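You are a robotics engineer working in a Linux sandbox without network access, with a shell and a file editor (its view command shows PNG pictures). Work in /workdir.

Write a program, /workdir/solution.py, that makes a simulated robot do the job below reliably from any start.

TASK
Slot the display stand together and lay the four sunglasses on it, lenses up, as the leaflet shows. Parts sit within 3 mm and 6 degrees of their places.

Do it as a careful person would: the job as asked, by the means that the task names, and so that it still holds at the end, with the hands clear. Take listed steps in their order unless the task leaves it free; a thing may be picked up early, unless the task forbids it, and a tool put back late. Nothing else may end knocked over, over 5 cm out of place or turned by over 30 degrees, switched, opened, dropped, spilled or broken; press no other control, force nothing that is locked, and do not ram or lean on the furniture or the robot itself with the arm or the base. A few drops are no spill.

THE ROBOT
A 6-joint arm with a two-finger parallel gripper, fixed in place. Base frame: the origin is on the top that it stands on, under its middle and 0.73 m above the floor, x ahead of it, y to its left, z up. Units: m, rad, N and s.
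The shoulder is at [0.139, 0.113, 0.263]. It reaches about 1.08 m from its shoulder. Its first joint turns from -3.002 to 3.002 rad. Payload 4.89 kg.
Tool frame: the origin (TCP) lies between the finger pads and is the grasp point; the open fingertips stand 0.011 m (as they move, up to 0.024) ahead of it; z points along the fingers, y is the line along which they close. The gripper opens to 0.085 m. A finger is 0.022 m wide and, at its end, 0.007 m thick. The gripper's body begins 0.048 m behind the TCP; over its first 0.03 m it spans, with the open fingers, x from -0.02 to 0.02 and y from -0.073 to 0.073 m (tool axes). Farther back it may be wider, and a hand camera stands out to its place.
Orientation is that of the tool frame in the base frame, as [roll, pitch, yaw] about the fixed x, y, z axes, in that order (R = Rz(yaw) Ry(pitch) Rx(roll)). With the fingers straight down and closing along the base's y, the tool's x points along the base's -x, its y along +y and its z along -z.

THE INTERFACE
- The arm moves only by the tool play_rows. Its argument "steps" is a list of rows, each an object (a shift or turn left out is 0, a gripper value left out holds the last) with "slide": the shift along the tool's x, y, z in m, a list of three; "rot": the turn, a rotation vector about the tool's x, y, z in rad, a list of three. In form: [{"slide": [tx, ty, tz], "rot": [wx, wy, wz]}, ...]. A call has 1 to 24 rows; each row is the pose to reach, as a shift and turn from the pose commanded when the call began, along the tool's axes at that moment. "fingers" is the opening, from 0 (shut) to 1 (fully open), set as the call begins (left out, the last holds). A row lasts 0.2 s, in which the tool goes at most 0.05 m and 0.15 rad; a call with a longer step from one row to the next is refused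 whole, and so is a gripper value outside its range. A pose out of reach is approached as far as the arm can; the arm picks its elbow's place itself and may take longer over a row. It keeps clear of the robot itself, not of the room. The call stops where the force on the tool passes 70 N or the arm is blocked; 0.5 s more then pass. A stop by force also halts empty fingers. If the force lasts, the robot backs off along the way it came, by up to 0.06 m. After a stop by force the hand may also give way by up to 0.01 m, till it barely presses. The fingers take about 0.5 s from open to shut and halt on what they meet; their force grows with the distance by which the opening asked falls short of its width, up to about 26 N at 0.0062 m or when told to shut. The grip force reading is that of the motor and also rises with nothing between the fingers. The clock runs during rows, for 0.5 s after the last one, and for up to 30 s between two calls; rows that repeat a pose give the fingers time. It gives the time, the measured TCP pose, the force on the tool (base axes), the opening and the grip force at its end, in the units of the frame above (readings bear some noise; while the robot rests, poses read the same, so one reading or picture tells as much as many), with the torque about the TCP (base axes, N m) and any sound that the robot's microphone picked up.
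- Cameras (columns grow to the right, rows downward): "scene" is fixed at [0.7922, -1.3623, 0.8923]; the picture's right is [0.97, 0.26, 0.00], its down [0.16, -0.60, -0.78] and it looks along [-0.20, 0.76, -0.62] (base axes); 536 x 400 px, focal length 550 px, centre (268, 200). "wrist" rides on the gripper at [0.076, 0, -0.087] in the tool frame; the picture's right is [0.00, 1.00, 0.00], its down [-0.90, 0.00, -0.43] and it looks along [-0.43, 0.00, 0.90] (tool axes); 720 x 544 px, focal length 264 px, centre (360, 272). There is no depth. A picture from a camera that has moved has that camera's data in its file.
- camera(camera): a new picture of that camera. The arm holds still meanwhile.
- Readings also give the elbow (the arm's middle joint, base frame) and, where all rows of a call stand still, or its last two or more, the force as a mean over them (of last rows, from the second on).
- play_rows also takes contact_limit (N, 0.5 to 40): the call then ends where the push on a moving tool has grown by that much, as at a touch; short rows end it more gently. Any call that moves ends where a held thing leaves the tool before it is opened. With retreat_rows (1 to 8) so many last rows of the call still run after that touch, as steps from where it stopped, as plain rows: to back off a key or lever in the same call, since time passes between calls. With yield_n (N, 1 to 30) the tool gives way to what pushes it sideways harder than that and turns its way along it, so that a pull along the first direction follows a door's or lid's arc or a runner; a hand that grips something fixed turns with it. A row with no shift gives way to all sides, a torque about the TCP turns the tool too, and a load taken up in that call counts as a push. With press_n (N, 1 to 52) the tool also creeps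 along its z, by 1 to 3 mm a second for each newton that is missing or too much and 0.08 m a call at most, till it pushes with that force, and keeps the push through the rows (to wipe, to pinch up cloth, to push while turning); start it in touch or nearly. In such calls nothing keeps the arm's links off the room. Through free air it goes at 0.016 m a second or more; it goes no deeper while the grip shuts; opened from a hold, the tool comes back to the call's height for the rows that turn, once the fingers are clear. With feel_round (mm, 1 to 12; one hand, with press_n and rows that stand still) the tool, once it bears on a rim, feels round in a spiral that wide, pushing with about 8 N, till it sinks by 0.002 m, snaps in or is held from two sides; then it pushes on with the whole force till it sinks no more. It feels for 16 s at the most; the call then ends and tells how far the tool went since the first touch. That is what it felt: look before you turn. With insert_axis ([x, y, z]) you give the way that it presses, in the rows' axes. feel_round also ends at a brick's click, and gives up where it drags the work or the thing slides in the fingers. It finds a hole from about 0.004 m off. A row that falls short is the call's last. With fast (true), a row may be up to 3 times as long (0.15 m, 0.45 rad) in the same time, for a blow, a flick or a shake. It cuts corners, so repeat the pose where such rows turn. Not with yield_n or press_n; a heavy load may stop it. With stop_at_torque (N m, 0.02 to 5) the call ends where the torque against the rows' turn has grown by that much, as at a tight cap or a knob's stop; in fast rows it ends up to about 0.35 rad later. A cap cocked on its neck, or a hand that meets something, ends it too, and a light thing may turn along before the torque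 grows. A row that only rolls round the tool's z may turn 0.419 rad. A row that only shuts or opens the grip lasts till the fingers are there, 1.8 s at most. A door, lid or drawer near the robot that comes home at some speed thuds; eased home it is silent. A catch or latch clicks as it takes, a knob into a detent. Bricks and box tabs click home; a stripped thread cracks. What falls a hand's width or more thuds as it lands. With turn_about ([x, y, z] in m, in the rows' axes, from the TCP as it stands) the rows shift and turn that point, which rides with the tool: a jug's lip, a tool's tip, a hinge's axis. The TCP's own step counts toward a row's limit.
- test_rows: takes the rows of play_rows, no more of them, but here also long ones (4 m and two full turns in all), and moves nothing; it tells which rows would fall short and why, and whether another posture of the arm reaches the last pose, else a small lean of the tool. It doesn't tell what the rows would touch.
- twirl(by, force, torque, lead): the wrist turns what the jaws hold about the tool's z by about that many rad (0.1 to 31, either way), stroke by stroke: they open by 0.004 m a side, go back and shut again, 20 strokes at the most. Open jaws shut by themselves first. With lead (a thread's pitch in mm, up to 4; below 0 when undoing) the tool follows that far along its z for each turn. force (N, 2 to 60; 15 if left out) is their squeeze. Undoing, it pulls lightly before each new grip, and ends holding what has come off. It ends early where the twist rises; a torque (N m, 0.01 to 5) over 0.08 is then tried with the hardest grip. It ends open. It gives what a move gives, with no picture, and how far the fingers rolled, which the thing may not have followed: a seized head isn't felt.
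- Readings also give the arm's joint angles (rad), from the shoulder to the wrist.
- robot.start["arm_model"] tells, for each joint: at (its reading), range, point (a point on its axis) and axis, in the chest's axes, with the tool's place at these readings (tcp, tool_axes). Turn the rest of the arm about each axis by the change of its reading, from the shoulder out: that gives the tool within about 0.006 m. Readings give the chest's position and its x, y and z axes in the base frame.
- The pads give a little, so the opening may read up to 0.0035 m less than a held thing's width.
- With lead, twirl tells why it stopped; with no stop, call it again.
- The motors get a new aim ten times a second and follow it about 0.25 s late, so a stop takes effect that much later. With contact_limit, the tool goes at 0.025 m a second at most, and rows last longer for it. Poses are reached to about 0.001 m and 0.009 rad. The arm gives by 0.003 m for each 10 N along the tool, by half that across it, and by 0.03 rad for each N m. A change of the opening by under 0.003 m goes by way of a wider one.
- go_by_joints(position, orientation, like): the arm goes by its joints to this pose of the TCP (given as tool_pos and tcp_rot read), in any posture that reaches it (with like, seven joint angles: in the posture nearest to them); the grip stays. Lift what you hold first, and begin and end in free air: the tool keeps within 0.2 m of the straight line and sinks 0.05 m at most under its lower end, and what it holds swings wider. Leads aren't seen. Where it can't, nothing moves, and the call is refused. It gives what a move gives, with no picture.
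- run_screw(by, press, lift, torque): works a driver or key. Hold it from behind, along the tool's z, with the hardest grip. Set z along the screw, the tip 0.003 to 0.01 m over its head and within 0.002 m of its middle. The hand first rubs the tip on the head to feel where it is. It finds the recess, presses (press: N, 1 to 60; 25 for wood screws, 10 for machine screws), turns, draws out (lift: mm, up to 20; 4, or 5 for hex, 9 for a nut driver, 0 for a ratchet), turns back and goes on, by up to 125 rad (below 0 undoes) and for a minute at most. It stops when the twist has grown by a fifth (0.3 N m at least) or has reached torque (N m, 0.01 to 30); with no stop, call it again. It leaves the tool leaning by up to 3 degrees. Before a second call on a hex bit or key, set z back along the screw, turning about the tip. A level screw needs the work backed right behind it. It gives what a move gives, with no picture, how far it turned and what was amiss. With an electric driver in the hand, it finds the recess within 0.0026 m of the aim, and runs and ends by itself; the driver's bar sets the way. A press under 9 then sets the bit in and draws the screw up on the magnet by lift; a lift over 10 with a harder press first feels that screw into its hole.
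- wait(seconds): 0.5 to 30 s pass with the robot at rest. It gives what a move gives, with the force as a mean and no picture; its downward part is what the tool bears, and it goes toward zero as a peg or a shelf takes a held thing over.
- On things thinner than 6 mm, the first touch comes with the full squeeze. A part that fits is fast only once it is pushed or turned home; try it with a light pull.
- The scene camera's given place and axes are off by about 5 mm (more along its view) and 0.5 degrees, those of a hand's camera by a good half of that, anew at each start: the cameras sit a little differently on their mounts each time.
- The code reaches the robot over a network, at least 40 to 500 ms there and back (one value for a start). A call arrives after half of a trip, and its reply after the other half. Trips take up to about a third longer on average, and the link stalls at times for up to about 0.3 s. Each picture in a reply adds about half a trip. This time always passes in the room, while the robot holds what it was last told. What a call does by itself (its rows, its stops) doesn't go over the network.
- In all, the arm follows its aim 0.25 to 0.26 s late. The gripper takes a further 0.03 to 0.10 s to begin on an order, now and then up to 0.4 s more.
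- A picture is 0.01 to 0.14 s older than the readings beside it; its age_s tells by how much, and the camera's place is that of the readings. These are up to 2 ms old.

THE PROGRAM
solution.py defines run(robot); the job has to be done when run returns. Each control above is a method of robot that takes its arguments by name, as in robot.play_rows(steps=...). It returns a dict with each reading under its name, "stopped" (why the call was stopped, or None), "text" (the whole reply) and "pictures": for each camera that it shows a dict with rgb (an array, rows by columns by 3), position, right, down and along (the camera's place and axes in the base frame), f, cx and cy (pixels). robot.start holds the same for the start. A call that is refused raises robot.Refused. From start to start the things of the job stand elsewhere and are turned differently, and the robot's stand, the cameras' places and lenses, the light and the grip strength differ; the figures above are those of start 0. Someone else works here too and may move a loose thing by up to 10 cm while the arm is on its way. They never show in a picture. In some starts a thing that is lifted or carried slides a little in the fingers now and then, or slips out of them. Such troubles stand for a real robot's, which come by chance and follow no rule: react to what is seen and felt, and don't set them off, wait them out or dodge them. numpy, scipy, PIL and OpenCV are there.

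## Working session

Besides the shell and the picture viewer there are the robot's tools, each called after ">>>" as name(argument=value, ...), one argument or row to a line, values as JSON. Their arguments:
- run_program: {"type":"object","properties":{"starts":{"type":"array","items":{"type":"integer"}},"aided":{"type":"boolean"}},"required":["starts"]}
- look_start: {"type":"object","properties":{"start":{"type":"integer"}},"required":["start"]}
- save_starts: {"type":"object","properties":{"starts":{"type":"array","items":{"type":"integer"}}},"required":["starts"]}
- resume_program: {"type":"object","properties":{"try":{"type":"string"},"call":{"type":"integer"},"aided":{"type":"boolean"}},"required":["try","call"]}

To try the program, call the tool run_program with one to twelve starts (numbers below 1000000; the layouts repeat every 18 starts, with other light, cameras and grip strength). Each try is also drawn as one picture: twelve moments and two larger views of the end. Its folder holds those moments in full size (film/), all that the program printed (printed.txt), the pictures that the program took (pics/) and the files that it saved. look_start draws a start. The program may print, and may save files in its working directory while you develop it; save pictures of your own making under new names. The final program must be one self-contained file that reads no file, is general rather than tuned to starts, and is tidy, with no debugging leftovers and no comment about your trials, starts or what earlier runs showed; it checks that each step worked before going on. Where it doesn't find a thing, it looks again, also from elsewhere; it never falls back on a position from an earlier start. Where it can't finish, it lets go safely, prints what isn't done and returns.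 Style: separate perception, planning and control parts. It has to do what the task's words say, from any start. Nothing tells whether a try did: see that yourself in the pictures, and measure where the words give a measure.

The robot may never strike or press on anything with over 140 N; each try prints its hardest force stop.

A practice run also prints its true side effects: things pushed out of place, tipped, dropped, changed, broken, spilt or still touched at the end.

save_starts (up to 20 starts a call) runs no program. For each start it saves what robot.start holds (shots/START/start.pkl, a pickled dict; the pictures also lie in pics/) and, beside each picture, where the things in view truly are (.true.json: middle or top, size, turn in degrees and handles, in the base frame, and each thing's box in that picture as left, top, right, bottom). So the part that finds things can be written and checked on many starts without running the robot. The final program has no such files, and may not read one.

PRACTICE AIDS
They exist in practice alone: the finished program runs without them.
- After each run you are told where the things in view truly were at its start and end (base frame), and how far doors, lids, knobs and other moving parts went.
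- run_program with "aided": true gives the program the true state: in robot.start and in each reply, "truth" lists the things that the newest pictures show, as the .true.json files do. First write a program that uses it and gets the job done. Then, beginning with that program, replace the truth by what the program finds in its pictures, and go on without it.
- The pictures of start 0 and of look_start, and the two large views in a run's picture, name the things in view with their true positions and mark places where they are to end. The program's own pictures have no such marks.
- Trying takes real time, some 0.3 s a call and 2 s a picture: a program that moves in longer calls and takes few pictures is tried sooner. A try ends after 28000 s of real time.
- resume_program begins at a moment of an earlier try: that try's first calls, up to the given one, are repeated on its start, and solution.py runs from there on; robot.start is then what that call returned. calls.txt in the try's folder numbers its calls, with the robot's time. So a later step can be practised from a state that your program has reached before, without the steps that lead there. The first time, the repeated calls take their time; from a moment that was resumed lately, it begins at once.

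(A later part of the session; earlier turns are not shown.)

```bash
cd /workdir/tmp; cat src/d_planning.py
```

```text
# ======================================================================================================================
# Planning
# ======================================================================================================================

DOWN = frame(pitch=np.pi)
FIRST_AXIS, SHOULDER_HEIGHT, UPPER_ARM, FOREARM, ELBOW_ROOM = (60, 0), 263, 425, 392, 150
WRIST_OFFSET, WRIST_SET, WRIST_LENGTH, WRIST_REACH = 133, 100, 242, 800
APPROACH, BOARD_OVERHANG, PUSH_GAP = 45.0, 18.0, 3.0
LEVEL, TILT_COST = 1.7, 0.7
LEAD = {CHEEK: 0.04, RAIL: 0.03, SIGN: 0.022}


def looking_down(x, y, z, yaw=0.0):
    return frame(x, y, z, yaw=yaw) @ DOWN


def along_fingers(tool, length):
    return tool @ frame(z=length)


def wrist_place(tool):
    """Where the wrist is, seen from above and counted from the first joint. This and the next also take many poses."""
    return tool[..., :2, 3] - WRIST_LENGTH * tool[..., :2, 2] - FIRST_AXIS


def bearing(tool):
    x, y = np.moveaxis(wrist_place(tool), -1, 0)
    return np.arctan2(y, x) - np.arcsin(WRIST_OFFSET / np.maximum(np.hypot(x, y), WRIST_OFFSET))


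def sideways(tool, axis):
    """How far one of the tool's axes points to the left of the plane in which the arm bends."""
    return tool[..., 1, axis] * np.cos(bearing(tool)) - tool[..., 0, axis] * np.sin(bearing(tool))


def wrist_angle(tool):
    """How far the last joint is turned from the middle of its range, which is almost a full turn."""
    return np.arctan2(-sideways(tool, 0), sideways(tool, 1))


def forearm_end(tool):
    """About where the forearm carries the wrist."""
    cos, sin = np.cos(bearing(tool)), np.sin(bearing(tool))
    aside = np.stack([WRIST_OFFSET * sin - WRIST_SET * cos, -WRIST_OFFSET * cos - WRIST_SET * sin, 0 * cos], -1)
    return along_fingers(tool, -WRIST_LENGTH)[..., :3, 3] + aside


def clear_of_wall(tool):
    """A pose, shifted away from the robot as far as keeps the elbow from swinging back into the wall."""
    for _ in range(100):
        x, y, z = forearm_end(tool) - (*FIRST_AXIS, SHOULDER_HEIGHT)
        stretch, angle = np.linalg.norm((x, y, z)), bearing(tool)
        bend = np.arccos(min((UPPER_ARM ** 2 + stretch ** 2 - FOREARM ** 2) / (2 * UPPER_ARM * stretch), 1))
        elbow = UPPER_ARM * np.cos(np.arctan2(z, np.hypot(x, y)) + bend)
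        if elbow * np.cos(angle) - WRIST_OFFSET * max(np.sin(angle), 0) > -ELBOW_ROOM:
            break
        tool = nearer_the_robot(tool, -2)
    return tool


def crowding(bench, tool):
    """A cost for bringing the forearm close to the leaflet."""
    if bench.leaflet is None:
        return 0.0
    (solid, place), = bench.leaflet.bodies
    return (70 - solid.gaps(carry(inv(place), forearm_end(tool)))).clip(0) / 10


def tilt_of(tool):
    return np.arccos(np.clip(-tool[..., 2, 2], -1, 1))


def comfortable(tool):
    """Whether a pose keeps the arm from being cramped or stretched, and the wrist from its stops and from lying straight."""
    radius = np.linalg.norm(wrist_place(along_fingers(tool, -APPROACH)), axis=-1)
    return ((radius > 320) & (radius < WRIST_REACH) & (tilt_of(tool) < LEVEL)
            & (abs(sideways(tool, 2)) < 0.95) & (abs(wrist_angle(tool)) < 2.8))


def arm_angles(tool):
    """The arm's bearing, and the three turns of the wrist that then give the tool its orientation."""
    turned = frame(yaw=-bearing(tool)) @ tool @ DOWN
    return np.r_[bearing(tool), Rotation.from_matrix(turned[:3, :3]).as_euler('YXZ')]


def between(start, end, shares):
    """Poses on the straight way from start to end. On a longer way the tool turns as suits the wrist's joints."""
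    poses = np.tile(np.eye(4), (len(shares), 1, 1))
    turn = twist_of(inv(start) @ end) * (0, 0, 0, 1, 1, 1)
    if np.linalg.norm(turn) < 0.15 and distance(start, end) < 50:
        poses = start @ motion(np.outer(shares, turn))
    else:
        angles = arm_angles(start) + np.outer(shares, arm_angles(end) - arm_angles(start))
        turns = Rotation.from_euler('z', angles[:, :1]) * Rotation.from_euler('YXZ', angles[:, 1:])
        poses[:, :3, :3] = turns.as_matrix() @ DOWN[:3, :3]
    poses[:, :3, 3] = start[:3, 3] + np.outer(shares, (end - start)[:3, 3])
    return list(poses)


def straight(start, end, top=45.0, first=8.0, last=8.0):
    """Poses from start to end, one for each row, in steps that grow from first to top and shrink to last."""
    turns = Rotation.from_matrix(np.array(between(start, end, np.linspace(0, 1, 11)))[:, :3, :3])
    length = max(distance(start, end), 3300 * (turns[1:] * turns[:-1].inv()).magnitude().max(), 1e-3)
    marks = [0.0]
    while marks[-1] < length:
        marks.append(marks[-1] + min(top, first + 0.7 * marks[-1], last + 0.4 * (length - marks[-1])))
    return between(start, end, np.array(marks[1:]) / marks[-1])


def at_height(pose, height):
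    return raised(pose, height - pose[2, 3])


def safe_height(bench, start, end, outline, margin=15):
    """The lowest height at which the tool gets from start to end with an outline of points clear of everything."""
    swept = np.vstack([carry(at_height(pose, 0), outline) for pose in straight(start, end, 10, 10, 10)])
    return margin - Relief(bench.points(), margin, 20).clearances(swept).min()


def hand_gap(obstacles, tool, opening):
    """How close the hand comes to some points on its way along the fingers to a pose."""
    points = carry(inv(tool), obstacles)
    points = points[(abs(points[:, :2]) < (110, 85)).all(1) & (points[:, 2] < 45)]
    hand = hand_solid(opening)
    return min(hand.gap_to(points + (0, 0, back)) for back in (0, 15, 30, 50)) if len(points) else 20.0


def clears_table(bench, tools, grasp):
    """Whether the hand, shut on a part or open round it, stays above the table or beyond its front edge."""
    points = np.vstack([hand_points(grasp.opening), hand_points(grasp.width)])
    local = inv(frame(5000) if bench.layby is None else bench.layby) @ tools
    beyond, above = (local[..., axis, :3] @ points.T + local[..., axis, 3:] for axis in (0, 2))
    return ((beyond > 4) | (above > 0.6)).all(-1)


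class Grasp:
    """The tool's pose in a part's frame, the width gripped, and the openings to go round it and to let it go.

    With a final grasp the part can go into its seat. The poorer a grasp is, the higher is its cost.
    """

    def __init__(self, tool, width, opening, release, final=True, cost=0.0):
        self.tool, self.width, self.opening, self.release = tool, width, width + opening, width + release
        self.final, self.cost = final, cost


def best_way_round(bench, item):
    """A part's pose, or for a reversible part the opposite one if that gives the hand room or suits the wrist."""
    kind, obstacles = item.kind, bench.points(but=item)

    def merit(pose):
        tool = pose @ kind.grip @ DOWN
        room = min(hand_gap(obstacles, tool, kind.width + 11), 5) - 3 * crowding(bench, tool)
        return room if kind is BOARD else 0, -abs(wrist_angle(tool))

    return max((item.pose @ turn for turn in kind.turns[:2]), key=merit)


def final_grasps(bench, seat):
    """Ways to hold a part for its seat. Those that lean along it serve where the arm cannot come straight down."""
    kind = seat.kind
    pitches = 0, 0.12, -0.12, 0.24, -0.24, 0.36, -0.36, 0.48, -0.48
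    if kind not in GLASSES:
        return [Grasp(raised(kind.grip, rise) @ frame(pitch=pitch) @ DOWN, kind.width, 11, 10, cost=rise / 20)
                for pitch in pitches for rise in (0, 4)[:1 + (kind is BOARD)]]

    def across_lens(side, pitch, lean):
        beyond_rim = 5.5 + kind.width / 2 * np.sin(lean)
        grip = frame(*carry(GLASSES_AT_REST, np.array([33.3 * side, -0.3, 5])), pitch=pitch) @ frame(roll=-lean)
        tool = grip @ frame(z=finger_reach(kind.width) - beyond_rim, yaw=np.pi * (side < 0)) @ DOWN
        grasp = Grasp(tool, kind.width, 10, 4)
        grasp.cost = max(0.7 - hand_gap(stand, target @ tool, grasp.release), 0) + 0.3 * (side < 0)
        return grasp

    target, stand = bench.target(seat), bench.points(but=bench.fitted.get(seat))
    leans = 0, 0.06, 0.12, 0.18, 0.24, 0.3, 0.32, 0.34, 0.36
    grasps = [across_lens(*way) for way in itertools.product((1, -1), pitches, leans)]
    return [grasp for grasp in grasps if grasp.cost < 4]


def pinch_spots(kind):
    """Frames whose y axis runs across a part where the fingers can hold it, each with the width there."""
    def along_y(width, *spots):
        return [(frame(*spot), width) for spot in spots]

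    def along_z(width, *spots):
        return [(frame(*spot, roll=np.pi / 2), width) for spot in spots]

    if kind in GLASSES:
        return [(GLASSES_AT_REST @ place, width) for place, width in along_y(35, (33.3, -0.3, 4.5), (-33.3, -0.3, 4.5))]
    return {
        CHEEK: along_z(61.5, (TAB_X - STEP_DEPTH, 0, -22.25)) + along_z(39.5, (TAB_X, 0, -33.25))
        + along_y(6, (-26, 0, 10), (-100, 0, 32), (-117, 0, 0), (-26, 0, -42), (115, 0, -36)),
        RAIL: along_z(28, (64, 0, 0), (34, 0, 0), (0, 0, 0)) + along_y(6, (0, 0, 0), (64, 0, 0)),
        BOARD: along_y(50, (0, 0, 0), (30, 0, 0), (64, 0, 0)) + along_z(6, (66, 0, 0), (0, 14, 0)),
        POST: [(frame(z=z, yaw=yaw), 14) for z in (40, 0, -50) for yaw in (0, np.pi / 2)],
        SIGN: along_y(4, (0, 0, 39), (80, 0, 39), (83, 0, 0), (45, 0, -39)),
    }[kind]


@functools.cache
def pinches(kind):
    """Ways to hold a part from any side, which serve to move it."""
    grasps = []
    for (rank, (place, width)), side, depth, flip in itertools.product(
            enumerate(pinch_spots(kind)), np.radians(np.arange(0, 360, 15)), (11, 6, 1.8, 0.5), (0, np.pi)):
        tool = place @ frame(pitch=side) @ frame(z=depth - finger_reach(width), yaw=flip)
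        if hand_gap(kind.points, tool, width + 7) > 1:
            cost = 0.2 + 0.02 * rank - depth / 60 + 0.2 * abs(np.sin(2 * side))
            grasps.append(Grasp(tool, width, 7, 10, final=False, cost=cost))
    return grasps


class Layovers:
    """How to get from any grasp on a part to a final one, by laying it down at the lay-by and taking it anew.

    It may stand upright there or lie flat. With the gripped end out over the table's edge, the hand can lie level.
    """

    def __init__(self, bench, kind, finals):
        self.bench, self.kind, self.grasps = bench, kind, finals + pinches(kind)
        self.poses, risks = map(np.array, zip(*self._resting_poses()))
        efforts = np.array([np.min([self._efforts(self.poses @ turn @ grasp.tool, grasp) for turn in kind.turns], 0)
                            for grasp in self.grasps])
        costs, final = np.array([(grasp.cost, grasp.final) for grasp in self.grasps]).T
        self.to_do = np.where(final, 0, np.inf)
        for _ in range(3):
            self.onward = 1 + risks + (efforts + (costs + self.to_do)[:, None]).min(0)
            self.to_do = np.where(final, 0, (efforts + self.onward).min(1))

    def _resting_poses(self):
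        """Yields each pose with the risk that the part tips over the edge."""
        sides = [frame(**{axis: turn}) for axis in ('roll', 'pitch') for turn in (np.pi / 2, -np.pi / 2)]
        for number, face in enumerate([np.eye(4), HALF_TURNS['x'], *sides]):
            points = carry(face, self.kind.points)
            if number == 0 or np.ptp(points[:, 2]) < self.kind.size.min() + 1:
                centred = frame(*-points.mean(0)[:2], -points[:, 2].min()) @ face
                for inside, yaw in itertools.product((120, 35, 20, 10), np.radians(np.arange(0, 360, 10))):
                    yield self.bench.layby @ frame(-inside, yaw=yaw) @ centred, 6 / inside

    def _efforts(self, tools, grasp):
        possible = comfortable(tools)
        possible[possible] = clears_table(self.bench, tools[possible], grasp)
        return np.where(possible, TILT_COST * tilt_of(tools) + abs(wrist_angle(tools)) / 50, np.inf)

    def places_for(self, load):
        """Yields the poses in which to lay the held part down, the best first."""
        tools, obstacles = load.tool_for(self.poses), self.bench.points()
        costs = self._efforts(tools, load.grasp) + self.onward
        for k in np.argsort(costs)[:np.isfinite(costs).sum()]:
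            if hand_gap(obstacles, tools[k], load.grasp.release) > 15:
                yield self.poses[k]


def by_cost(bench, poses, grasps, to_do, most_tilt):
    """The pairs of one of a part's poses and a grasp that the arm may manage, the cheapest first."""
    tools = np.array(poses)[:, None] @ np.array([grasp.tool for grasp in grasps])
    costs = TILT_COST * tilt_of(tools) + crowding(bench, tools) + [grasp.cost for grasp in grasps] + to_do
    possible = np.isfinite(costs) & (tilt_of(tools) < most_tilt) & ((tilt_of(tools) < 0.7) | comfortable(tools))
    return [(poses[i], grasps[k]) for i, k in sorted(zip(*np.nonzero(possible)), key=lambda pair: costs[pair])]


def ways_to_take(bench, item, grasps, to_do=0.0):
    """Yields the part's pose and a grasp for which the hand has room, the cheapest first."""
    kind, obstacles = item.kind, bench.points(but=item)
    poses = [item.pose @ turn for turn in kind.turns] if item.astray else [item.pose]
    in_the_open = bench.layby is not None and distance(item.pose, bench.layby) < 200
    for pose, grasp in by_cost(bench, poses, grasps, to_do, LEVEL if in_the_open else 0.7):
        tool = pose @ grasp.tool
        made_for_it = grasp.final and not item.astray and kind not in GLASSES
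        if made_for_it or clears_table(bench, tool, grasp) and hand_gap(obstacles, tool, grasp.opening) > 0.6:
            yield pose, grasp


def slides(bench, item):
    """Yields the poses to which a part can be slid along or across itself, the nearest first."""
    obstacles = bench.points(but=item)
    angles = heading(item.lengthwise) + np.r_[np.add.outer((0, np.pi), (0, 0.05, -0.05)).ravel(), np.pi / 2, -np.pi / 2]
    yield item.pose
    for way in range(5, 330, 5):
        poses = {angle: frame(way * np.cos(angle), way * np.sin(angle)) @ item.pose for angle in angles}
        angles = [angle for angle, pose in poses.items() if part_gap(item, pose, obstacles) > -1.5]
        yield from (poses[angle] for angle in angles)


def way_out(bench, item):
    """The shift that gets a gripped part from under whatever overhangs it."""
    obstacles = bench.points(but=item)
    free = (pose for pose in slides(bench, item)
            if all(part_gap(item, raised(pose, height), obstacles) > -1.5 for height in range(4, 30, 4)))
    return next(free, item.pose) @ inv(item.pose)


def course_of(shift):
    return round(np.arctan2(shift[1, 3], shift[0, 3]), 3)


def shifts_into_the_open(bench, item, layovers):
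    """The shortest shift on each course after which a part can be gripped; last one that only gets it to lie flat."""
    kind, obstacles, shifts = item.kind, bench.points(but=item), {}
    flat = squared(kind, item.pose, kind.size.argmin())
    flat = raised(flat, max(item.points[:, 2].min(), 0) - carry(flat, kind.points)[:, 2].min())
    options = by_cost(bench, [flat @ turn for turn in kind.turns], layovers.grasps, layovers.to_do, 0.5)
    options = [(pose @ grasp.tool, grasp) for pose, grasp in options if clears_table(bench, pose @ grasp.tool, grasp)]
    for slid in itertools.islice(slides(bench, item), 1, None):
        shift = slid @ inv(item.pose)
        middle = carry(shift, item.middle)
        if (course_of(shift) not in shifts and np.linalg.norm(middle[:2]) > 380
                and carry(inv(bench.layby), middle)[0] < -20 and part_gap(item, shift @ flat, obstacles) > -1.5
                and any(hand_gap(obstacles, shift @ tool, grasp.opening + 4) > 0.6 for tool, grasp in options[:40])):
            shifts[course_of(shift)] = shift
    face = item.pose[:3, kind.size.argmin()]
    downhill = face[:2] * np.sign(face[2])
    slope = np.linalg.norm(downhill)
    return [*shifts.values(), *([frame(*20 * downhill / slope)] if slope > 0.1 else [])]


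def pushes(bench, item, layovers):
    """Yields a pose of the shut fingers behind a part and a shift by which to push it, those with most room first."""
    def behind(course, lean, depth, aside, turn):
        points = carry(inv(course), item.points)
        lane = points[abs(points[:, 1] - aside) < 8]
        low = max(lane[lane[:, 0] < lane[:, 0].min() + 4, 2].max() - depth, 1.2)
        back = lane[lane[:, 2] > low, 0].min(initial=0) - PUSH_GAP
        tool = frame(0, 0, 0, *lean) @ looking_down(0, 0, finger_reach(0), turn * np.pi / 2)
        tips = carry(tool, corners(box(22, 15, (finger_reach(0) - 4, finger_reach(0)))))
        return course @ frame(back - tips[:, 0].max(), aside, low - tips[:, 2].min()) @ tool

    obstacles = bench.points(but=item)
    leans = (0, 0), (0.2, 0), (-0.2, 0), (0, 0.2), (0, -0.2)
    for room, shift in itertools.product((4, 0.8), shifts_into_the_open(bench, item, layovers)):
        for way in itertools.product(leans, (10, 6, 4, 2), (0, 3, -3, 6, -6, 9, -9), range(4)):
            tool = behind(frame(*item.middle[:2], yaw=course_of(shift)), *way)
            if (abs(wrist_angle(tool)) < 2.4 and hand_gap(obstacles, tool, 0) > room
                    and all(hand_gap(obstacles, pose, 0) > room for pose in straight(tool, shift @ tool, 20, 20, 20))):
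                yield tool, shift


def nearer_the_robot(pose, way):
    return frame(*-way * pose[:2, 3] / np.linalg.norm(pose[:2, 3])) @ pose


def within_reach(tool):
    """A pose that looks down, shifted towards the robot or away from it as far as the arm needs."""
    height = tool[2, 3]
    farthest = np.hypot(np.sqrt(WRIST_REACH ** 2 - (height - 20) ** 2) + WRIST_SET, WRIST_OFFSET)
    too_far = max(np.linalg.norm(wrist_place(tool)) - farthest, 0)
    too_near = max((320 if height > 150 else 360) - np.linalg.norm(tool[:2, 3]), 0)
    return nearer_the_robot(tool, too_far - too_near)


def viewpoint(bench, item):
    """A pose from which to look at a loose part. Upright plates are seen from the side that faces the stand."""
    grip = item.pose @ item.kind.grip
    aside = 55 * np.sign((inv(grip) @ bench.base.pose)[1, 3]) * (item.kind in (CHEEK, RAIL, SIGN))
    return looking_down(*carry(grip, np.array([0, aside, 70])), heading(grip))


def viewpoints_round(item):
    """Two poses from which to look at a part that is astray."""
    level, length = item.lengthwise, item.kind.size.max()
    level = level @ frame(yaw=np.pi * (np.cos(heading(level) - bearing(level @ DOWN)) < 0))
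    return [level @ frame(0.25 * length, side * 0.3 * length, 0.75 * length) @ DOWN for side in (1, -1)]


def next_probe(misses, axes, window=0.5):
    """The offset along the free axes at which a part is most likely to go in, given those at which it did not."""
    grid = np.array(list(itertools.product(np.linspace(-6, 6, 41), repeat=2))) * axes
    odds = np.exp(-(grid ** 2).sum(1) / 8)
    for miss in misses:
        odds *= 1 - 0.8 * np.exp(-((grid - miss * axes / window) ** 4).sum(1))
    return window * grid[odds.argmax()]


def foot_of(kind):
    """The point of a part that is aimed at its seat."""
    low = kind.points.min(0)
    return np.array([low[0] if kind is CHEEK else 0, 0, low[2]])


def above_seat(kind, target, gap):
    """A part's pose before it goes into its seat. One end leads, so that it finds one slot after the other."""
    foot = frame(*foot_of(kind))
    return raised(target, kind.joint_depth + gap) @ foot @ frame(pitch=-LEAD.get(kind, 0.0)) @ inv(foot)


def flat_spot(seat):
    """A shift from a seat at which its part meets a flat face, and the height of its foot when it does."""
    along, across = {CHEEK: (4, 8), RAIL: (12, -10), POST: (0, 8), SIGN: (9, -4.7)}[seat.kind]
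    lever = seat.supports[0].place[1, 3] + along + 3 if seat.supports else 0
    return frame(along, across), seat.kind.joint_depth + LEAD.get(seat.kind, 0.0) * lever


def inspection_poses(bench, seat):
    """Poses from which the camera sees a fitted part aslant, so that its height shows."""
    x, y, z = seat.place[:3, 3]
    if seat.kind is CHEEK:
        poses = looking_down(20, 1.9 * y, 140), looking_down(30, 1.9 * y - 30, 170, -np.pi / 2)
    elif seat.kind is POST:
        poses = looking_down(x, y, 215, -np.pi / 2), looking_down(x + 10, 1.3 * y, 225)
    else:
        poses = looking_down(x + 60, -45, z + 75, -np.pi / 2), looking_down(x + 30, 0, z + 95)
    return [bench.base.pose @ pose for pose in poses]
```

```bash
cd /workdir/tmp; sed -n 1,290p src/e_control.py
```

```text
# ======================================================================================================================
# Control
# ======================================================================================================================

FULL_OPENING = 85.0
GIVE = 0.3
PECK_FORCE = {CHEEK: 1.4, RAIL: 2.5, SIGN: 2.0}


class Arm:
    """Moves the tool through absolute poses. Rows count from the pose last commanded, which is kept in aim."""

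    def __init__(self, robot):
        self.robot, self.camera = robot, Camera()
        self.load = None
        self._read(robot.start)
        self.aim = self.pose

    def _read(self, reply):
        self.pose = frame(*1000 * np.array(reply['tool_pos']), *reply['tcp_rot'])
        self.opening = 1000 * reply['gripper_width']
        self.force = np.array(reply['force'])

    def _check_load(self):
        load = self.load
        if load and self.opening < 2:
            self.load = None
            raise Setback(f'the {load.kind.name} slipped out of the fingers')
        if load and load.trusted and abs(self.opening - load.grasp.width) > 4:
            load.trusted = False
            raise Setback(f'the {load.kind.name} has turned in the fingers')

    def _rows(self, poses):
        steps = [twist_of(inv(self.aim) @ pose) for pose in poses]
        for before, step in zip(steps, steps[1:]):
            if np.linalg.norm(step[3:] - before[3:]) > np.pi:
                step[3:] *= 1 - 2 * np.pi / np.linalg.norm(step[3:])
        return [{'slide': list(step[:3] / 1000), 'rot': list(step[3:])} for step in steps]

    def reaches(self, poses):
        """Tells whether the arm can go through the poses, coming to the first from the height that it is at."""
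        over = at_height(poses[0], max(self.aim[2, 3], poses[0][2, 3]))
        rows = self._rows(straight(self.aim, over, 300, 300, 300) + poses)
        return 'fall short' not in self.robot.test_rows(steps=rows)['text']

    def _play(self, poses, **options):
        try:
            reply = self.robot.play_rows(steps=self._rows(poses), **options)
        except self.robot.Refused as refusal:
            raise Setback(f'a move was refused: {refusal}') from refusal
        self._read(reply)
        stopped, fell_short = reply['stopped'] or '', 'out of reach' in reply['text']
        if fell_short or 'now the measured one' in reply['text']:
            self.aim = self.pose
        elif stopped:
            way = [pose for a, b in zip([self.aim, *poses], poses) for pose in straight(a, b, 0.3, 0.3, 0.3)]
            self.aim = min(way, key=lambda pose: distance(pose, self.pose))
        else:
            self.aim = poses[-1]
        if np.linalg.norm(self.force) < 2.5 and (stopped or len(poses) > 1 and poses[-1] is poses[-2]):
            trust = np.repeat((0.6 if 'yield_n' in options else 0.3, 0.2), 3)
            self.aim = self.aim @ motion(trust * twist_of(inv(self.aim) @ self.pose))
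        self._check_load()
        if 'left the tool' in stopped and not self.load:
            return self._play(straight(self.aim, poses[-1], 25), **options)
        if fell_short or 'passed its limit' in stopped or stopped and 'contact_limit' not in options:
            raise Setback('the arm was held up')
        return bool(stopped)

    def follow(self, poses, **options):
        """Plays the poses as rows; tells whether something stopped the tool."""
        return any(self._play(poses[start:start + 24], **options) for start in range(0, len(poses), 24))

    def move(self, goal, top=45.0, first=8.0, settle=False, opening=None, **options):
        way = [clear_of_wall(pose) for pose in straight(self.aim, goal, top, first, min(top, 1.5 if settle else 8.0))]
        poses = [pose for a, b in zip([self.aim, *way], way) for pose in straight(a, b, 48, 48, 48)]
        if opening is not None:
            options['fingers'] = opening / FULL_OPENING
        return self.follow(poses + poses[-1:] if settle else poses, **options)

    def creep(self, poses, limit=None):
        """Small moves, in the yielding mode, which follows them best. The limit is the push that ends them."""
        poses = straight(self.aim, poses[0], 20, 20, 20)[:-1] + poses
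        return self.follow(poses + poses[-1:], yield_n=30, **({'contact_limit': limit} if limit else {}))

    def press(self, poses, force):
        """Plays the poses while pushing along the fingers."""
        self.follow(poses, press_n=force)
        self.aim = at_height(self.aim, self.pose[2, 3] - GIVE * max(self.force[2], 0))

    def set_fingers(self, opening):
        self.follow([self.aim] * 2, fingers=opening / FULL_OPENING)

    def look(self):
        return View(self.robot.camera(camera='wrist')['pictures']['wrist'], self.opening, self.camera)


class Load:
    """A part in the fingers, with its pose in the tool's frame. One that is no longer trusted has to be taken anew."""

    def __init__(self, kind, grasp, hold):
        self.kind, self.grasp, self.hold = kind, grasp, hold
        self.trusted, self.tries = True, 0

    def tool_for(self, pose):
        return pose @ inv(self.hold)


class Worker:
    """Does the steps of the job with an arm, and keeps the bench up to date."""

    def __init__(self, robot):
        self.arm, self.bench = Arm(robot), Bench()
        self.tried = []

    def untried(self, tool):
        """Whether a pose differs from those at which the present part was handled in vain."""
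        return not any((abs(twist_of(inv(other) @ tool)) < np.repeat((5, 0.1), 3)).all() for other in self.tried)

    # Getting about and looking

    def outline(self, opening=None):
        """Points on the hand and on what it holds, in the tool's frame."""
        arm = self.arm
        points = [hand_points(round(width)) for width in {arm.opening, opening or arm.opening}]
        return np.vstack(points + ([carry(arm.load.hold, arm.load.kind.points)] if arm.load else []))

    def travel(self, goal, opening=None):
        """Up, across and down to a pose. A load is lowered by feel, and so is the hand in among things."""
        arm, outline = self.arm, self.outline(opening)
        height = safe_height(self.bench, arm.aim, goal, outline, 25 if arm.load else 15)
        top = 35 if arm.load else 45
        if height > arm.aim[2, 3] + 1:
            arm.move(at_height(arm.aim, height), top)
        over = at_height(goal, max(height, goal[2, 3]))
        arm.move(over, top, settle=over[2, 3] == goal[2, 3], opening=opening)
        by_feel = arm.load or safe_height(self.bench, goal, goal, outline, 5) > goal[2, 3]
        if over[2, 3] > goal[2, 3] and arm.move(goal, top, settle=True, **({'contact_limit': 5} if by_feel else {})):
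            raise Setback('something is in the way')

    def look_from(self, tool, opening=None):
        """Takes a picture from a pose, or from as near it as the arm can reach and keep clear."""
        for _ in range(2):
            tool = within_reach(tool)
            tool = at_height(tool, max(tool[2, 3], safe_height(self.bench, tool, tool, self.outline(opening))))
        self.travel(tool, opening)
        return self.arm.look()

    def view_from(self, tool):
        self.arm.move(tool, settle=True)
        return self.arm.look()

    def survey(self, aside):
        """Finds the base, calibrates the camera on it, and finds the loose parts."""
        arm, bench = self.arm, self.bench
        radius = np.linalg.norm(arm.aim[:2, 3])
        arm.move(looking_down(*arm.aim[:2, 3] * max(1, 560 / radius), 350), opening=20)
        overview = self.view_from(looking_down(400, -400 + aside, 380))
        bench.spot_base(overview)
        x, y = bench.base.pose[:2, 3]
        close = [self.view_from(looking_down(x + ahead, y, z, yaw))
                 for ahead, z, yaw in ((35, 200, -2.9), (0, 180, -1.57), (-35, 200, 0))]
        wide = [overview] + [self.view_from(looking_down(x - 10, y + left, 300)) for left in (-240, 250)]
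        bench.calibrate(close, wide)
        for kind in KINDS:
            bench.spot_loose(kind, wide)
        bench.infer_holders()
        bench.spot_leaflet([self.view_from(looking_down(290, -440, 400))] + wide)

    def look_around(self, ahead):
        """Finds the stand and the loose parts anew."""
        arm, bench = self.arm, self.bench
        x, y = bench.base.pose[:2, 3]
        places = [y, y - 240, y + 250] + ([] if bench.layby is None else [bench.layby[1, 3]])
        views = [self.look_from(looking_down(max(x, 380) + ahead, place, 330)) for place in places]
        bench.find_stand(views)
        bench.confirm_loose(views)
        for kind in KINDS:
            held = arm.load is not None and arm.load.kind is kind
            while bench.missing(kind) > held and bench.spot_missing(kind, views):
                pass

    def find_layby(self):
        """Looks for bare table at the front edge, beyond the kit."""
        if self.bench.layby is None:
            self.bench.spot_layby(self.look_from(looking_down(580, self.bench.points()[:, 1].max() + 170, 280)))

    # Taking a part

    def find_part(self, seat):
        """Chooses a loose part for a seat, one that is astray before any other, and measures it from close by."""
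        bench, kind = self.bench, seat.kind
        items = [item for item in bench.loose if item.kind is kind]
        if not items:
            raise Setback(f'no {kind.name} was found')
        item = min(items, key=lambda item: (not item.astray, distance(item.pose, bench.target(seat))))
        if not item.astray:
            item.pose = best_way_round(bench, item)
        for _ in range(3):
            expected = item.middle
            if item.astray:
                there = bench.examine(item, [self.look_from(tool, 20) for tool in viewpoints_round(item)])
            else:
                there = bench.locate(item, [self.look_from(viewpoint(bench, item), kind.width + 11)])
            if not there:
                break
            if np.linalg.norm(item.middle - expected) < 8:
                return item
        bench.remove(item)
        raise Setback(f'the {kind.name} is not where it was')

    def layovers(self, seat):
        self.find_layby()
        return Layovers(self.bench, seat.kind, final_grasps(self.bench, seat))

    def first_in_reach(self, item, ways):
        """The first grasp that the arm can reach, if there is one. The part's pose is turned to suit it."""
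        for pose, grasp in itertools.islice(ways, 150):
            tool = nearer_the_robot(pose @ grasp.tool, 6)
            if self.untried(pose @ grasp.tool) and self.arm.reaches([along_fingers(tool, -APPROACH), tool]):
                item.pose = pose
                return grasp
        return None

    def choose_grasp(self, item, seat):
        """A final grasp if possible, or else the one that leads to it soonest."""
        grasp = self.first_in_reach(item, ways_to_take(self.bench, item, final_grasps(self.bench, seat)))
        if grasp:
            return grasp
        layovers = self.layovers(seat)
        return self.first_in_reach(item, ways_to_take(self.bench, item, layovers.grasps, layovers.to_do))

    def take(self, item, grasp):
        """Grips a part and lifts it out of its place. One that anybody could have moved gets a last look first."""
        arm, bench, kind = self.arm, self.bench, item.kind
        tool = item.pose @ grasp.tool
        shift = way_out(bench, item) if item.astray else np.eye(4)
        self.tried.append(tool)
        self.travel(along_fingers(tool, -APPROACH), grasp.opening)
        if not (kind.in_holder or item.astray or bench.still_there(item, arm.look())):
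            bench.remove(item)
            raise Setback(f'the {kind.name} has been moved')
        if arm.move(tool, 5, settle=True, contact_limit=4):
            if distance(arm.pose, tool) > 2:
                arm.move(along_fingers(tool, -APPROACH), 10, 2)
                item.astray = True
                raise Setback(f'the fingers met something on the way to the {kind.name}')
            arm.creep([along_fingers(arm.aim, -1.5)])
        hold = motion(twist_of(inv(arm.pose) @ tool) * (1, 0, 1, 0, 1, 0)) @ inv(grasp.tool)
        arm.set_fingers(0)
        if abs(arm.opening - grasp.width) > 2:
            arm.set_fingers(grasp.opening)
            arm.move(along_fingers(tool, -APPROACH), 10, 2)
            raise Setback(f'the fingers missed the {kind.name}')
        self.tried.pop()
        bench.remove(item)
        arm.load = Load(kind, grasp, hold)
        if shift[:2, 3].any():
            arm.move(raised(shift @ arm.aim, 1.5), 6, 2)
        arm.move(raised(arm.aim, 30), 10, 2)

    def push_clear(self, item, seat):
        """Pushes a part that the fingers cannot get round to where they can."""
        arm = self.arm
        for start, shift in pushes(self.bench, item, self.layovers(seat)):
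            if self.untried(start) and arm.reaches([start, shift @ start]):
                break
        else:
            raise Setback(f'the {item.kind.name} cannot be gripped where it lies')
        self.tried.append(start)
        self.travel(along_fingers(start, -APPROACH), 0)
        if arm.move(start, 5, settle=True, contact_limit=3):
            if distance(arm.pose, start) > 4:
                raise Setback(f'the fingers met something on the way to the {item.kind.name}')
            arm.creep([along_fingers(arm.aim, -1.5)])
        begin, course = arm.aim, shift[:2, 3] / np.linalg.norm(shift[:2, 3])
        arm.move(frame(*PUSH_GAP * course) @ shift @ begin, 4, 2, contact_limit=4)
        item.pose = frame(*(arm.aim - begin)[:2, 3] - PUSH_GAP * course) @ item.pose
        arm.move(raised(frame(*-2 * course) @ arm.aim, 40), 10, 2)

    def lay_over(self, seat):
        """Lays the held part down at the lay-by, so that it can be taken in a better way."""
        arm, bench, load = self.arm, self.bench, self.arm.load
        for pose in itertools.islice(self.layovers(seat).places_for(load), 40):
            tool = load.tool_for(pose)
            if self.untried(tool) and arm.reaches([tool, along_fingers(tool, -APPROACH)]):
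                break
        else:
```

```bash
cd /workdir/tmp; sed -n 290,540p src/e_control.py; cat src/f_job.py
```

```text
        else:
            raise Setback(f'there is no way to lay the {load.kind.name} down')
        self.tried.append(tool)
        self.travel(raised(tool, 30))
        if not arm.move(raised(tool, -25), 1.2, 1.2, contact_limit=1.5):
            raise Setback(f'the {load.kind.name} does not meet the table')
        self.let_go()
        bench.loose.append(Item(load.kind, pose, astray=True))

    def fetch(self, seat):
        """Gets a part into the fingers in such a way that it can go into its seat."""
        for _ in range(8):
            load = self.arm.load
            if not load:
                item = self.bench.fitted.get(seat) or self.find_part(seat)
                grasp = self.choose_grasp(item, seat)
                if grasp:
                    self.take(item, grasp)
                else:
                    self.push_clear(item, seat)
            elif load.grasp.final and load.trusted and load.tries < 2:
                load.tries += 1
                return
            else:
                self.lay_over(seat)
        raise Setback(f'no good hold on the {seat.kind.name} was found')

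    # Putting it in

    def line_up(self, seat, aside):
        """Brings the held part over its seat, shifted aside, and measures both; gives the picture."""
        arm, bench, load = self.arm, self.bench, self.arm.load
        self.travel(load.tool_for(above_seat(seat.kind, bench.target(seat) @ aside, 20)))
        view = arm.look()
        load.hold = bench.measure_held(load.kind, load.hold, view)
        held = load.kind.shape.bodies_at(view.tool @ load.hold)
        bench.follow_stand([view], held)
        if seat.kind not in GLASSES:
            bench.follow_supports(seat, [view], held)
        arm.creep([load.tool_for(above_seat(seat.kind, bench.target(seat) @ aside, 18))])
        return view

    def touch_off(self, seat):
        """Lines the held part up, feeling on the way how far it has slid down in the fingers, which shows badly."""
        arm, bench, load = self.arm, self.bench, self.arm.load
        aside, height = flat_spot(seat)
        view = self.line_up(seat, aside)
        spot = bench.target(seat) @ aside
        if not self.lower(spot, height - 15, 1.2):
            raise Setback(f'the {load.kind.name} does not meet the stand where it should')
        slide = self.foot_offset(spot)[2] - height
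        load.hold = inv(arm.pose) @ raised(arm.pose @ load.hold, -slide)
        if abs(slide) > 1:
            load.hold = bench.measure_held(load.kind, load.hold, view)
        arm.creep([raised(arm.aim, 4), load.tool_for(above_seat(seat.kind, bench.target(seat), 5))])

    def foot(self):
        """Where the point of the held part is that goes in first."""
        return carry(self.arm.pose @ self.arm.load.hold, foot_of(self.arm.load.kind))

    def foot_offset(self, target):
        return carry(inv(target), self.foot()) - foot_of(self.arm.load.kind)

    def tool_with_foot_at(self, point, facing):
        tool = facing.copy()
        tool[:3, 3] = point + self.arm.pose[:3, 3] - self.foot()
        return tool

    def lower(self, target, until, limit, offset=(0, 0), lift=0.0, facing=None):
        """Moves the held part to an offset from its target, then down to a height; tells whether it met something."""
        arm = self.arm
        facing = arm.aim if facing is None else facing
        home = carry(target, foot_of(arm.load.kind) + (*offset, 0))
        height = self.foot()[2] - home[2] + lift
        arm.creep([self.tool_with_foot_at(home + (0, 0, height), facing)])
        rows = [self.tool_with_foot_at(home + (0, 0, h), facing) for h in np.arange(until, height, 0.8)[::-1]]
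        return bool(rows) and arm.creep(rows, limit)

    def sink(self, target, until, enough, axes=(1, 1), wobble=0.0):
        """Lowers the held part towards a height over its target; unless it gets low enough, tries beside that.

        A part that enters two slots is also turned a little from try to try, by about the wobble.
        """
        kind, facing, lowest, misses = self.arm.load.kind, self.arm.aim, np.inf, []
        while len(misses) < 25:
            count = len(misses)
            turned = frame(yaw=wobble * np.log1p(count) * np.sin(4.3 * count)) @ facing
            limit = PECK_FORCE.get(kind, 1.2) + 0.04 * count
            stopped = self.lower(target, until, limit, next_probe(misses, axes), 1.5 * (count > 0), turned)
            *offset, height = self.foot_offset(target)
            if not stopped or height < enough:
                return
            misses = [np.array(offset)] + misses * int(height > lowest - 3)
            lowest = min(lowest, height)
        raise Setback(f'the {kind.name} does not go in')

    def twist_in(self, target):
        """Sets a post on its hole and twists it to and fro, which lets its bevelled foot slide in."""
        arm, facing, misses = self.arm, self.arm.aim, []
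        while len(misses) < 12:
            if not self.lower(target, 8, 1.5, next_probe(misses, (1, 1), 1.1), 1.5 * bool(misses), facing):
                return
            touch = self.foot()[2]
            for _ in range(3):
                before = self.foot()[2]
                arm.press([arm.aim @ frame(yaw=0.05 * side) for side in (1, 1, -1, -1, 1, 1, -1, -1, 0, 0)], 4)
                if self.foot()[2] < touch - 2.5 or self.foot_offset(target)[2] < 9:
                    return
                if self.foot()[2] > max(before, touch - 0.4) - 0.15:
                    break
            misses.append(self.foot_offset(target)[:2])
        raise Setback('the post does not go in')

    def feel_groove_end(self, target):
        """Slides the cheek's back corner to the end of its groove; gives the target as felt.

        A stop well short of where the end was seen may be friction, and is tried once more.
        """
        arm = self.arm
        for _ in range(2):
            ways = np.arange(0.6, max(self.foot_offset(target)[0], 0) + 5, 0.6)
            if not arm.creep([frame(*-way * target[:3, 0]) @ arm.aim for way in ways], 2.2):
                raise Setback('the cheek has not found its groove')
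            along, across, _ = self.foot_offset(target)
            if along < 1.2:
                break
        return target @ frame(along + 0.6, across)

    def press_home(self, target):
        """Levels the held part and presses it down."""
        arm, load = self.arm, self.arm.load
        level = load.tool_for(raised(target, 1.5))
        for way in straight(arm.aim, level, 2, 2, 2), []:
            arm.creep(way + [raised((way or [arm.aim])[-1], -h) for h in np.arange(0.8, 5, 0.8)], 5)
            height = (inv(target) @ arm.pose @ load.hold)[2, 3]
            if height < 1:
                break
        if height > 3.5:
            raise Setback(f'the {load.kind.name} does not go all the way in')

    def slot_in(self, seat):
        self.touch_off(seat)
        target = self.bench.target(seat)
        if seat.kind is CHEEK:
            self.sink(target @ frame(4), 10, 11.5, (0, 1))
            target = self.feel_groove_end(target)
            self.lower(target, 1.5, 5)
        elif seat.kind is POST:
            self.twist_in(target)
            target = target @ frame(*self.foot_offset(target)[:2])
            self.lower(target, 2, 5)
        else:
            self.sink(target, 2.5, 4, wobble=0.006)
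            target = self.bench.upright_target(seat)
        self.press_home(target)

    def let_go(self, back=APPROACH):
        """Opens the fingers and draws them back; gives the part as it was left."""
        arm, load = self.arm, self.arm.load
        item = Item(load.kind, arm.pose @ load.hold)
        arm.load = None
        arm.set_fingers(load.grasp.release + max(arm.opening - load.grasp.width, 0))
        arm.move(along_fingers(arm.aim, -back), 25, 2)
        return item

    def push_board_home(self, seat):
        """Pushes a board along the tabs by its end. As it drops over them, the fingers pass above it."""
        arm, opening = self.arm, 24
        start = self.bench.target(seat) @ frame(89, 0, 5.5 + finger_reach(opening)) @ DOWN
        arm.move(raised(start @ frame(-BOARD_OVERHANG - 5), 20), opening=opening)
        arm.move(start @ frame(-BOARD_OVERHANG - 5), 10, settle=True)
        arm.creep([start @ frame(way) for way in np.r_[-BOARD_OVERHANG - 3:-4:2, -4:7:0.8]], 2)
        arm.move(raised(arm.aim @ frame(-3), 45), 25, 2)

    def put(self, seat):
        """Puts the held part into its seat and lets go."""
        if seat.kind is BOARD:
            self.line_up(seat, frame(BOARD_OVERHANG))
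            self.sink(self.bench.target(seat) @ frame(BOARD_OVERHANG, 0, 6), -4, 5, (0, 1))
            self.bench.fitted[seat] = self.let_go(25)
            self.push_board_home(seat)
        elif seat.kind in GLASSES:
            self.line_up(seat, frame())
            self.sink(self.bench.target(seat), -4, 5, (0, 1))
            self.bench.fitted[seat] = self.let_go()
        else:
            self.slot_in(seat)
            self.bench.fitted[seat] = self.let_go()

    # Checking and mending

    def check(self, seat):
        """Tells whether a part sits in its seat, looking a second time before it says no."""
        bench, views = self.bench, []
        for tool in inspection_poses(bench, seat):
            views.append(self.look_from(tool))
            bench.follow_stand(views, but=bench.fitted[seat])
            if bench.measure_placed(seat, views):
                return True
        if not bench.fitted[seat].seen:
            del bench.fitted[seat]
        return False

    def rub_board_home(self, seat):
        """Moves a board that lies on its tabs about under the fingertips until it drops over them."""
        arm, bench, opening = self.arm, self.bench, 10
        board, target = bench.fitted[seat].pose, bench.target(seat)
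        tips = frame(z=3 + finger_reach(opening)) @ DOWN
        self.travel(raised(level_with(board, board) @ tips, 12), opening)
        arm.creep([raised(arm.aim, -h) for h in np.arange(0.8, 20, 0.8)], 3)
        middle = at_height(target @ tips, arm.aim[2, 3] - 0.5)
        spiral = [middle @ frame(0.2 * turn * np.cos(turn), 0.15 * turn * np.sin(turn)) for turn in np.arange(0, 13, 0.6)]
        arm.creep(straight(arm.aim, middle, 1, 1, 1) + spiral)
        arm.move(raised(arm.aim, 40), 25, 2)

    def work_on(self, seat):
        """Does what is still needed for a seat: brings its part, or mends how that sits."""
        item = self.bench.fitted.get(seat)
        if item and seat.kind is BOARD:
            self.rub_board_home(seat)
            return
        self.fetch(seat)
        self.put(seat)

    def fit(self, seat):
        """Gets a part into its seat; tells whether that worked."""
        setbacks, self.tried = 0, []
        for attempt in range(9):
            try:
                if setbacks:
                    self.arm.move(within_reach(raised(self.arm.aim, 40)), 10, 2)
                    self.look_around(40 * (attempt % 3 - 1))
                if not ((setbacks or not attempt) and seat in self.bench.fitted):
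                    self.work_on(seat)
                setbacks = 0
                if self.check(seat):
                    return True
                print(f'{seat.name}: does not sit right yet')
                setbacks = seat not in self.bench.fitted
            except Setback as setback:
                print(f'{seat.name}: {setback}')
                setbacks = 1
        return False

    def withdraw(self):
        """Lays down what is still held, and lifts the hand clear."""
        if self.arm.load:
            self.lay_over(next(seat for seat in SEATS if seat.kind is self.arm.load.kind))
        self.travel(looking_down(500, -400, 350))


# ======================================================================================================================
# The job
# ======================================================================================================================

def seats_for(*kinds):
    return [seat for seat in SEATS if seat.kind in kinds]


def assemble(worker):
    """Works through the leaflet, going over what lies loosely a second time; gives the seats that are not done."""
    for aside in (0, 80, -80):
        try:
            worker.survey(aside)
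            break
        except Setback as setback:
            print(f'survey: {setback}')
    else:
        return SEATS
    frame_work = seats_for(CHEEK, RAIL, BOARD, POST, SIGN)
    for seat in frame_work + seats_for(BOARD) + seats_for(*GLASSES) + seats_for(SIGN, *GLASSES):
        if not worker.fit(seat):
            return [other for other in SEATS if other is seat or other not in worker.bench.fitted]
    return []


def run(robot):
    worker = Worker(robot)
    undone = assemble(worker)
    try:
        worker.withdraw()
    except Setback as setback:
        print(f'withdrawing: {setback}')
    print('Not done: ' + ', '.join(seat.name for seat in undone) if undone else 'The stand is complete.')
```

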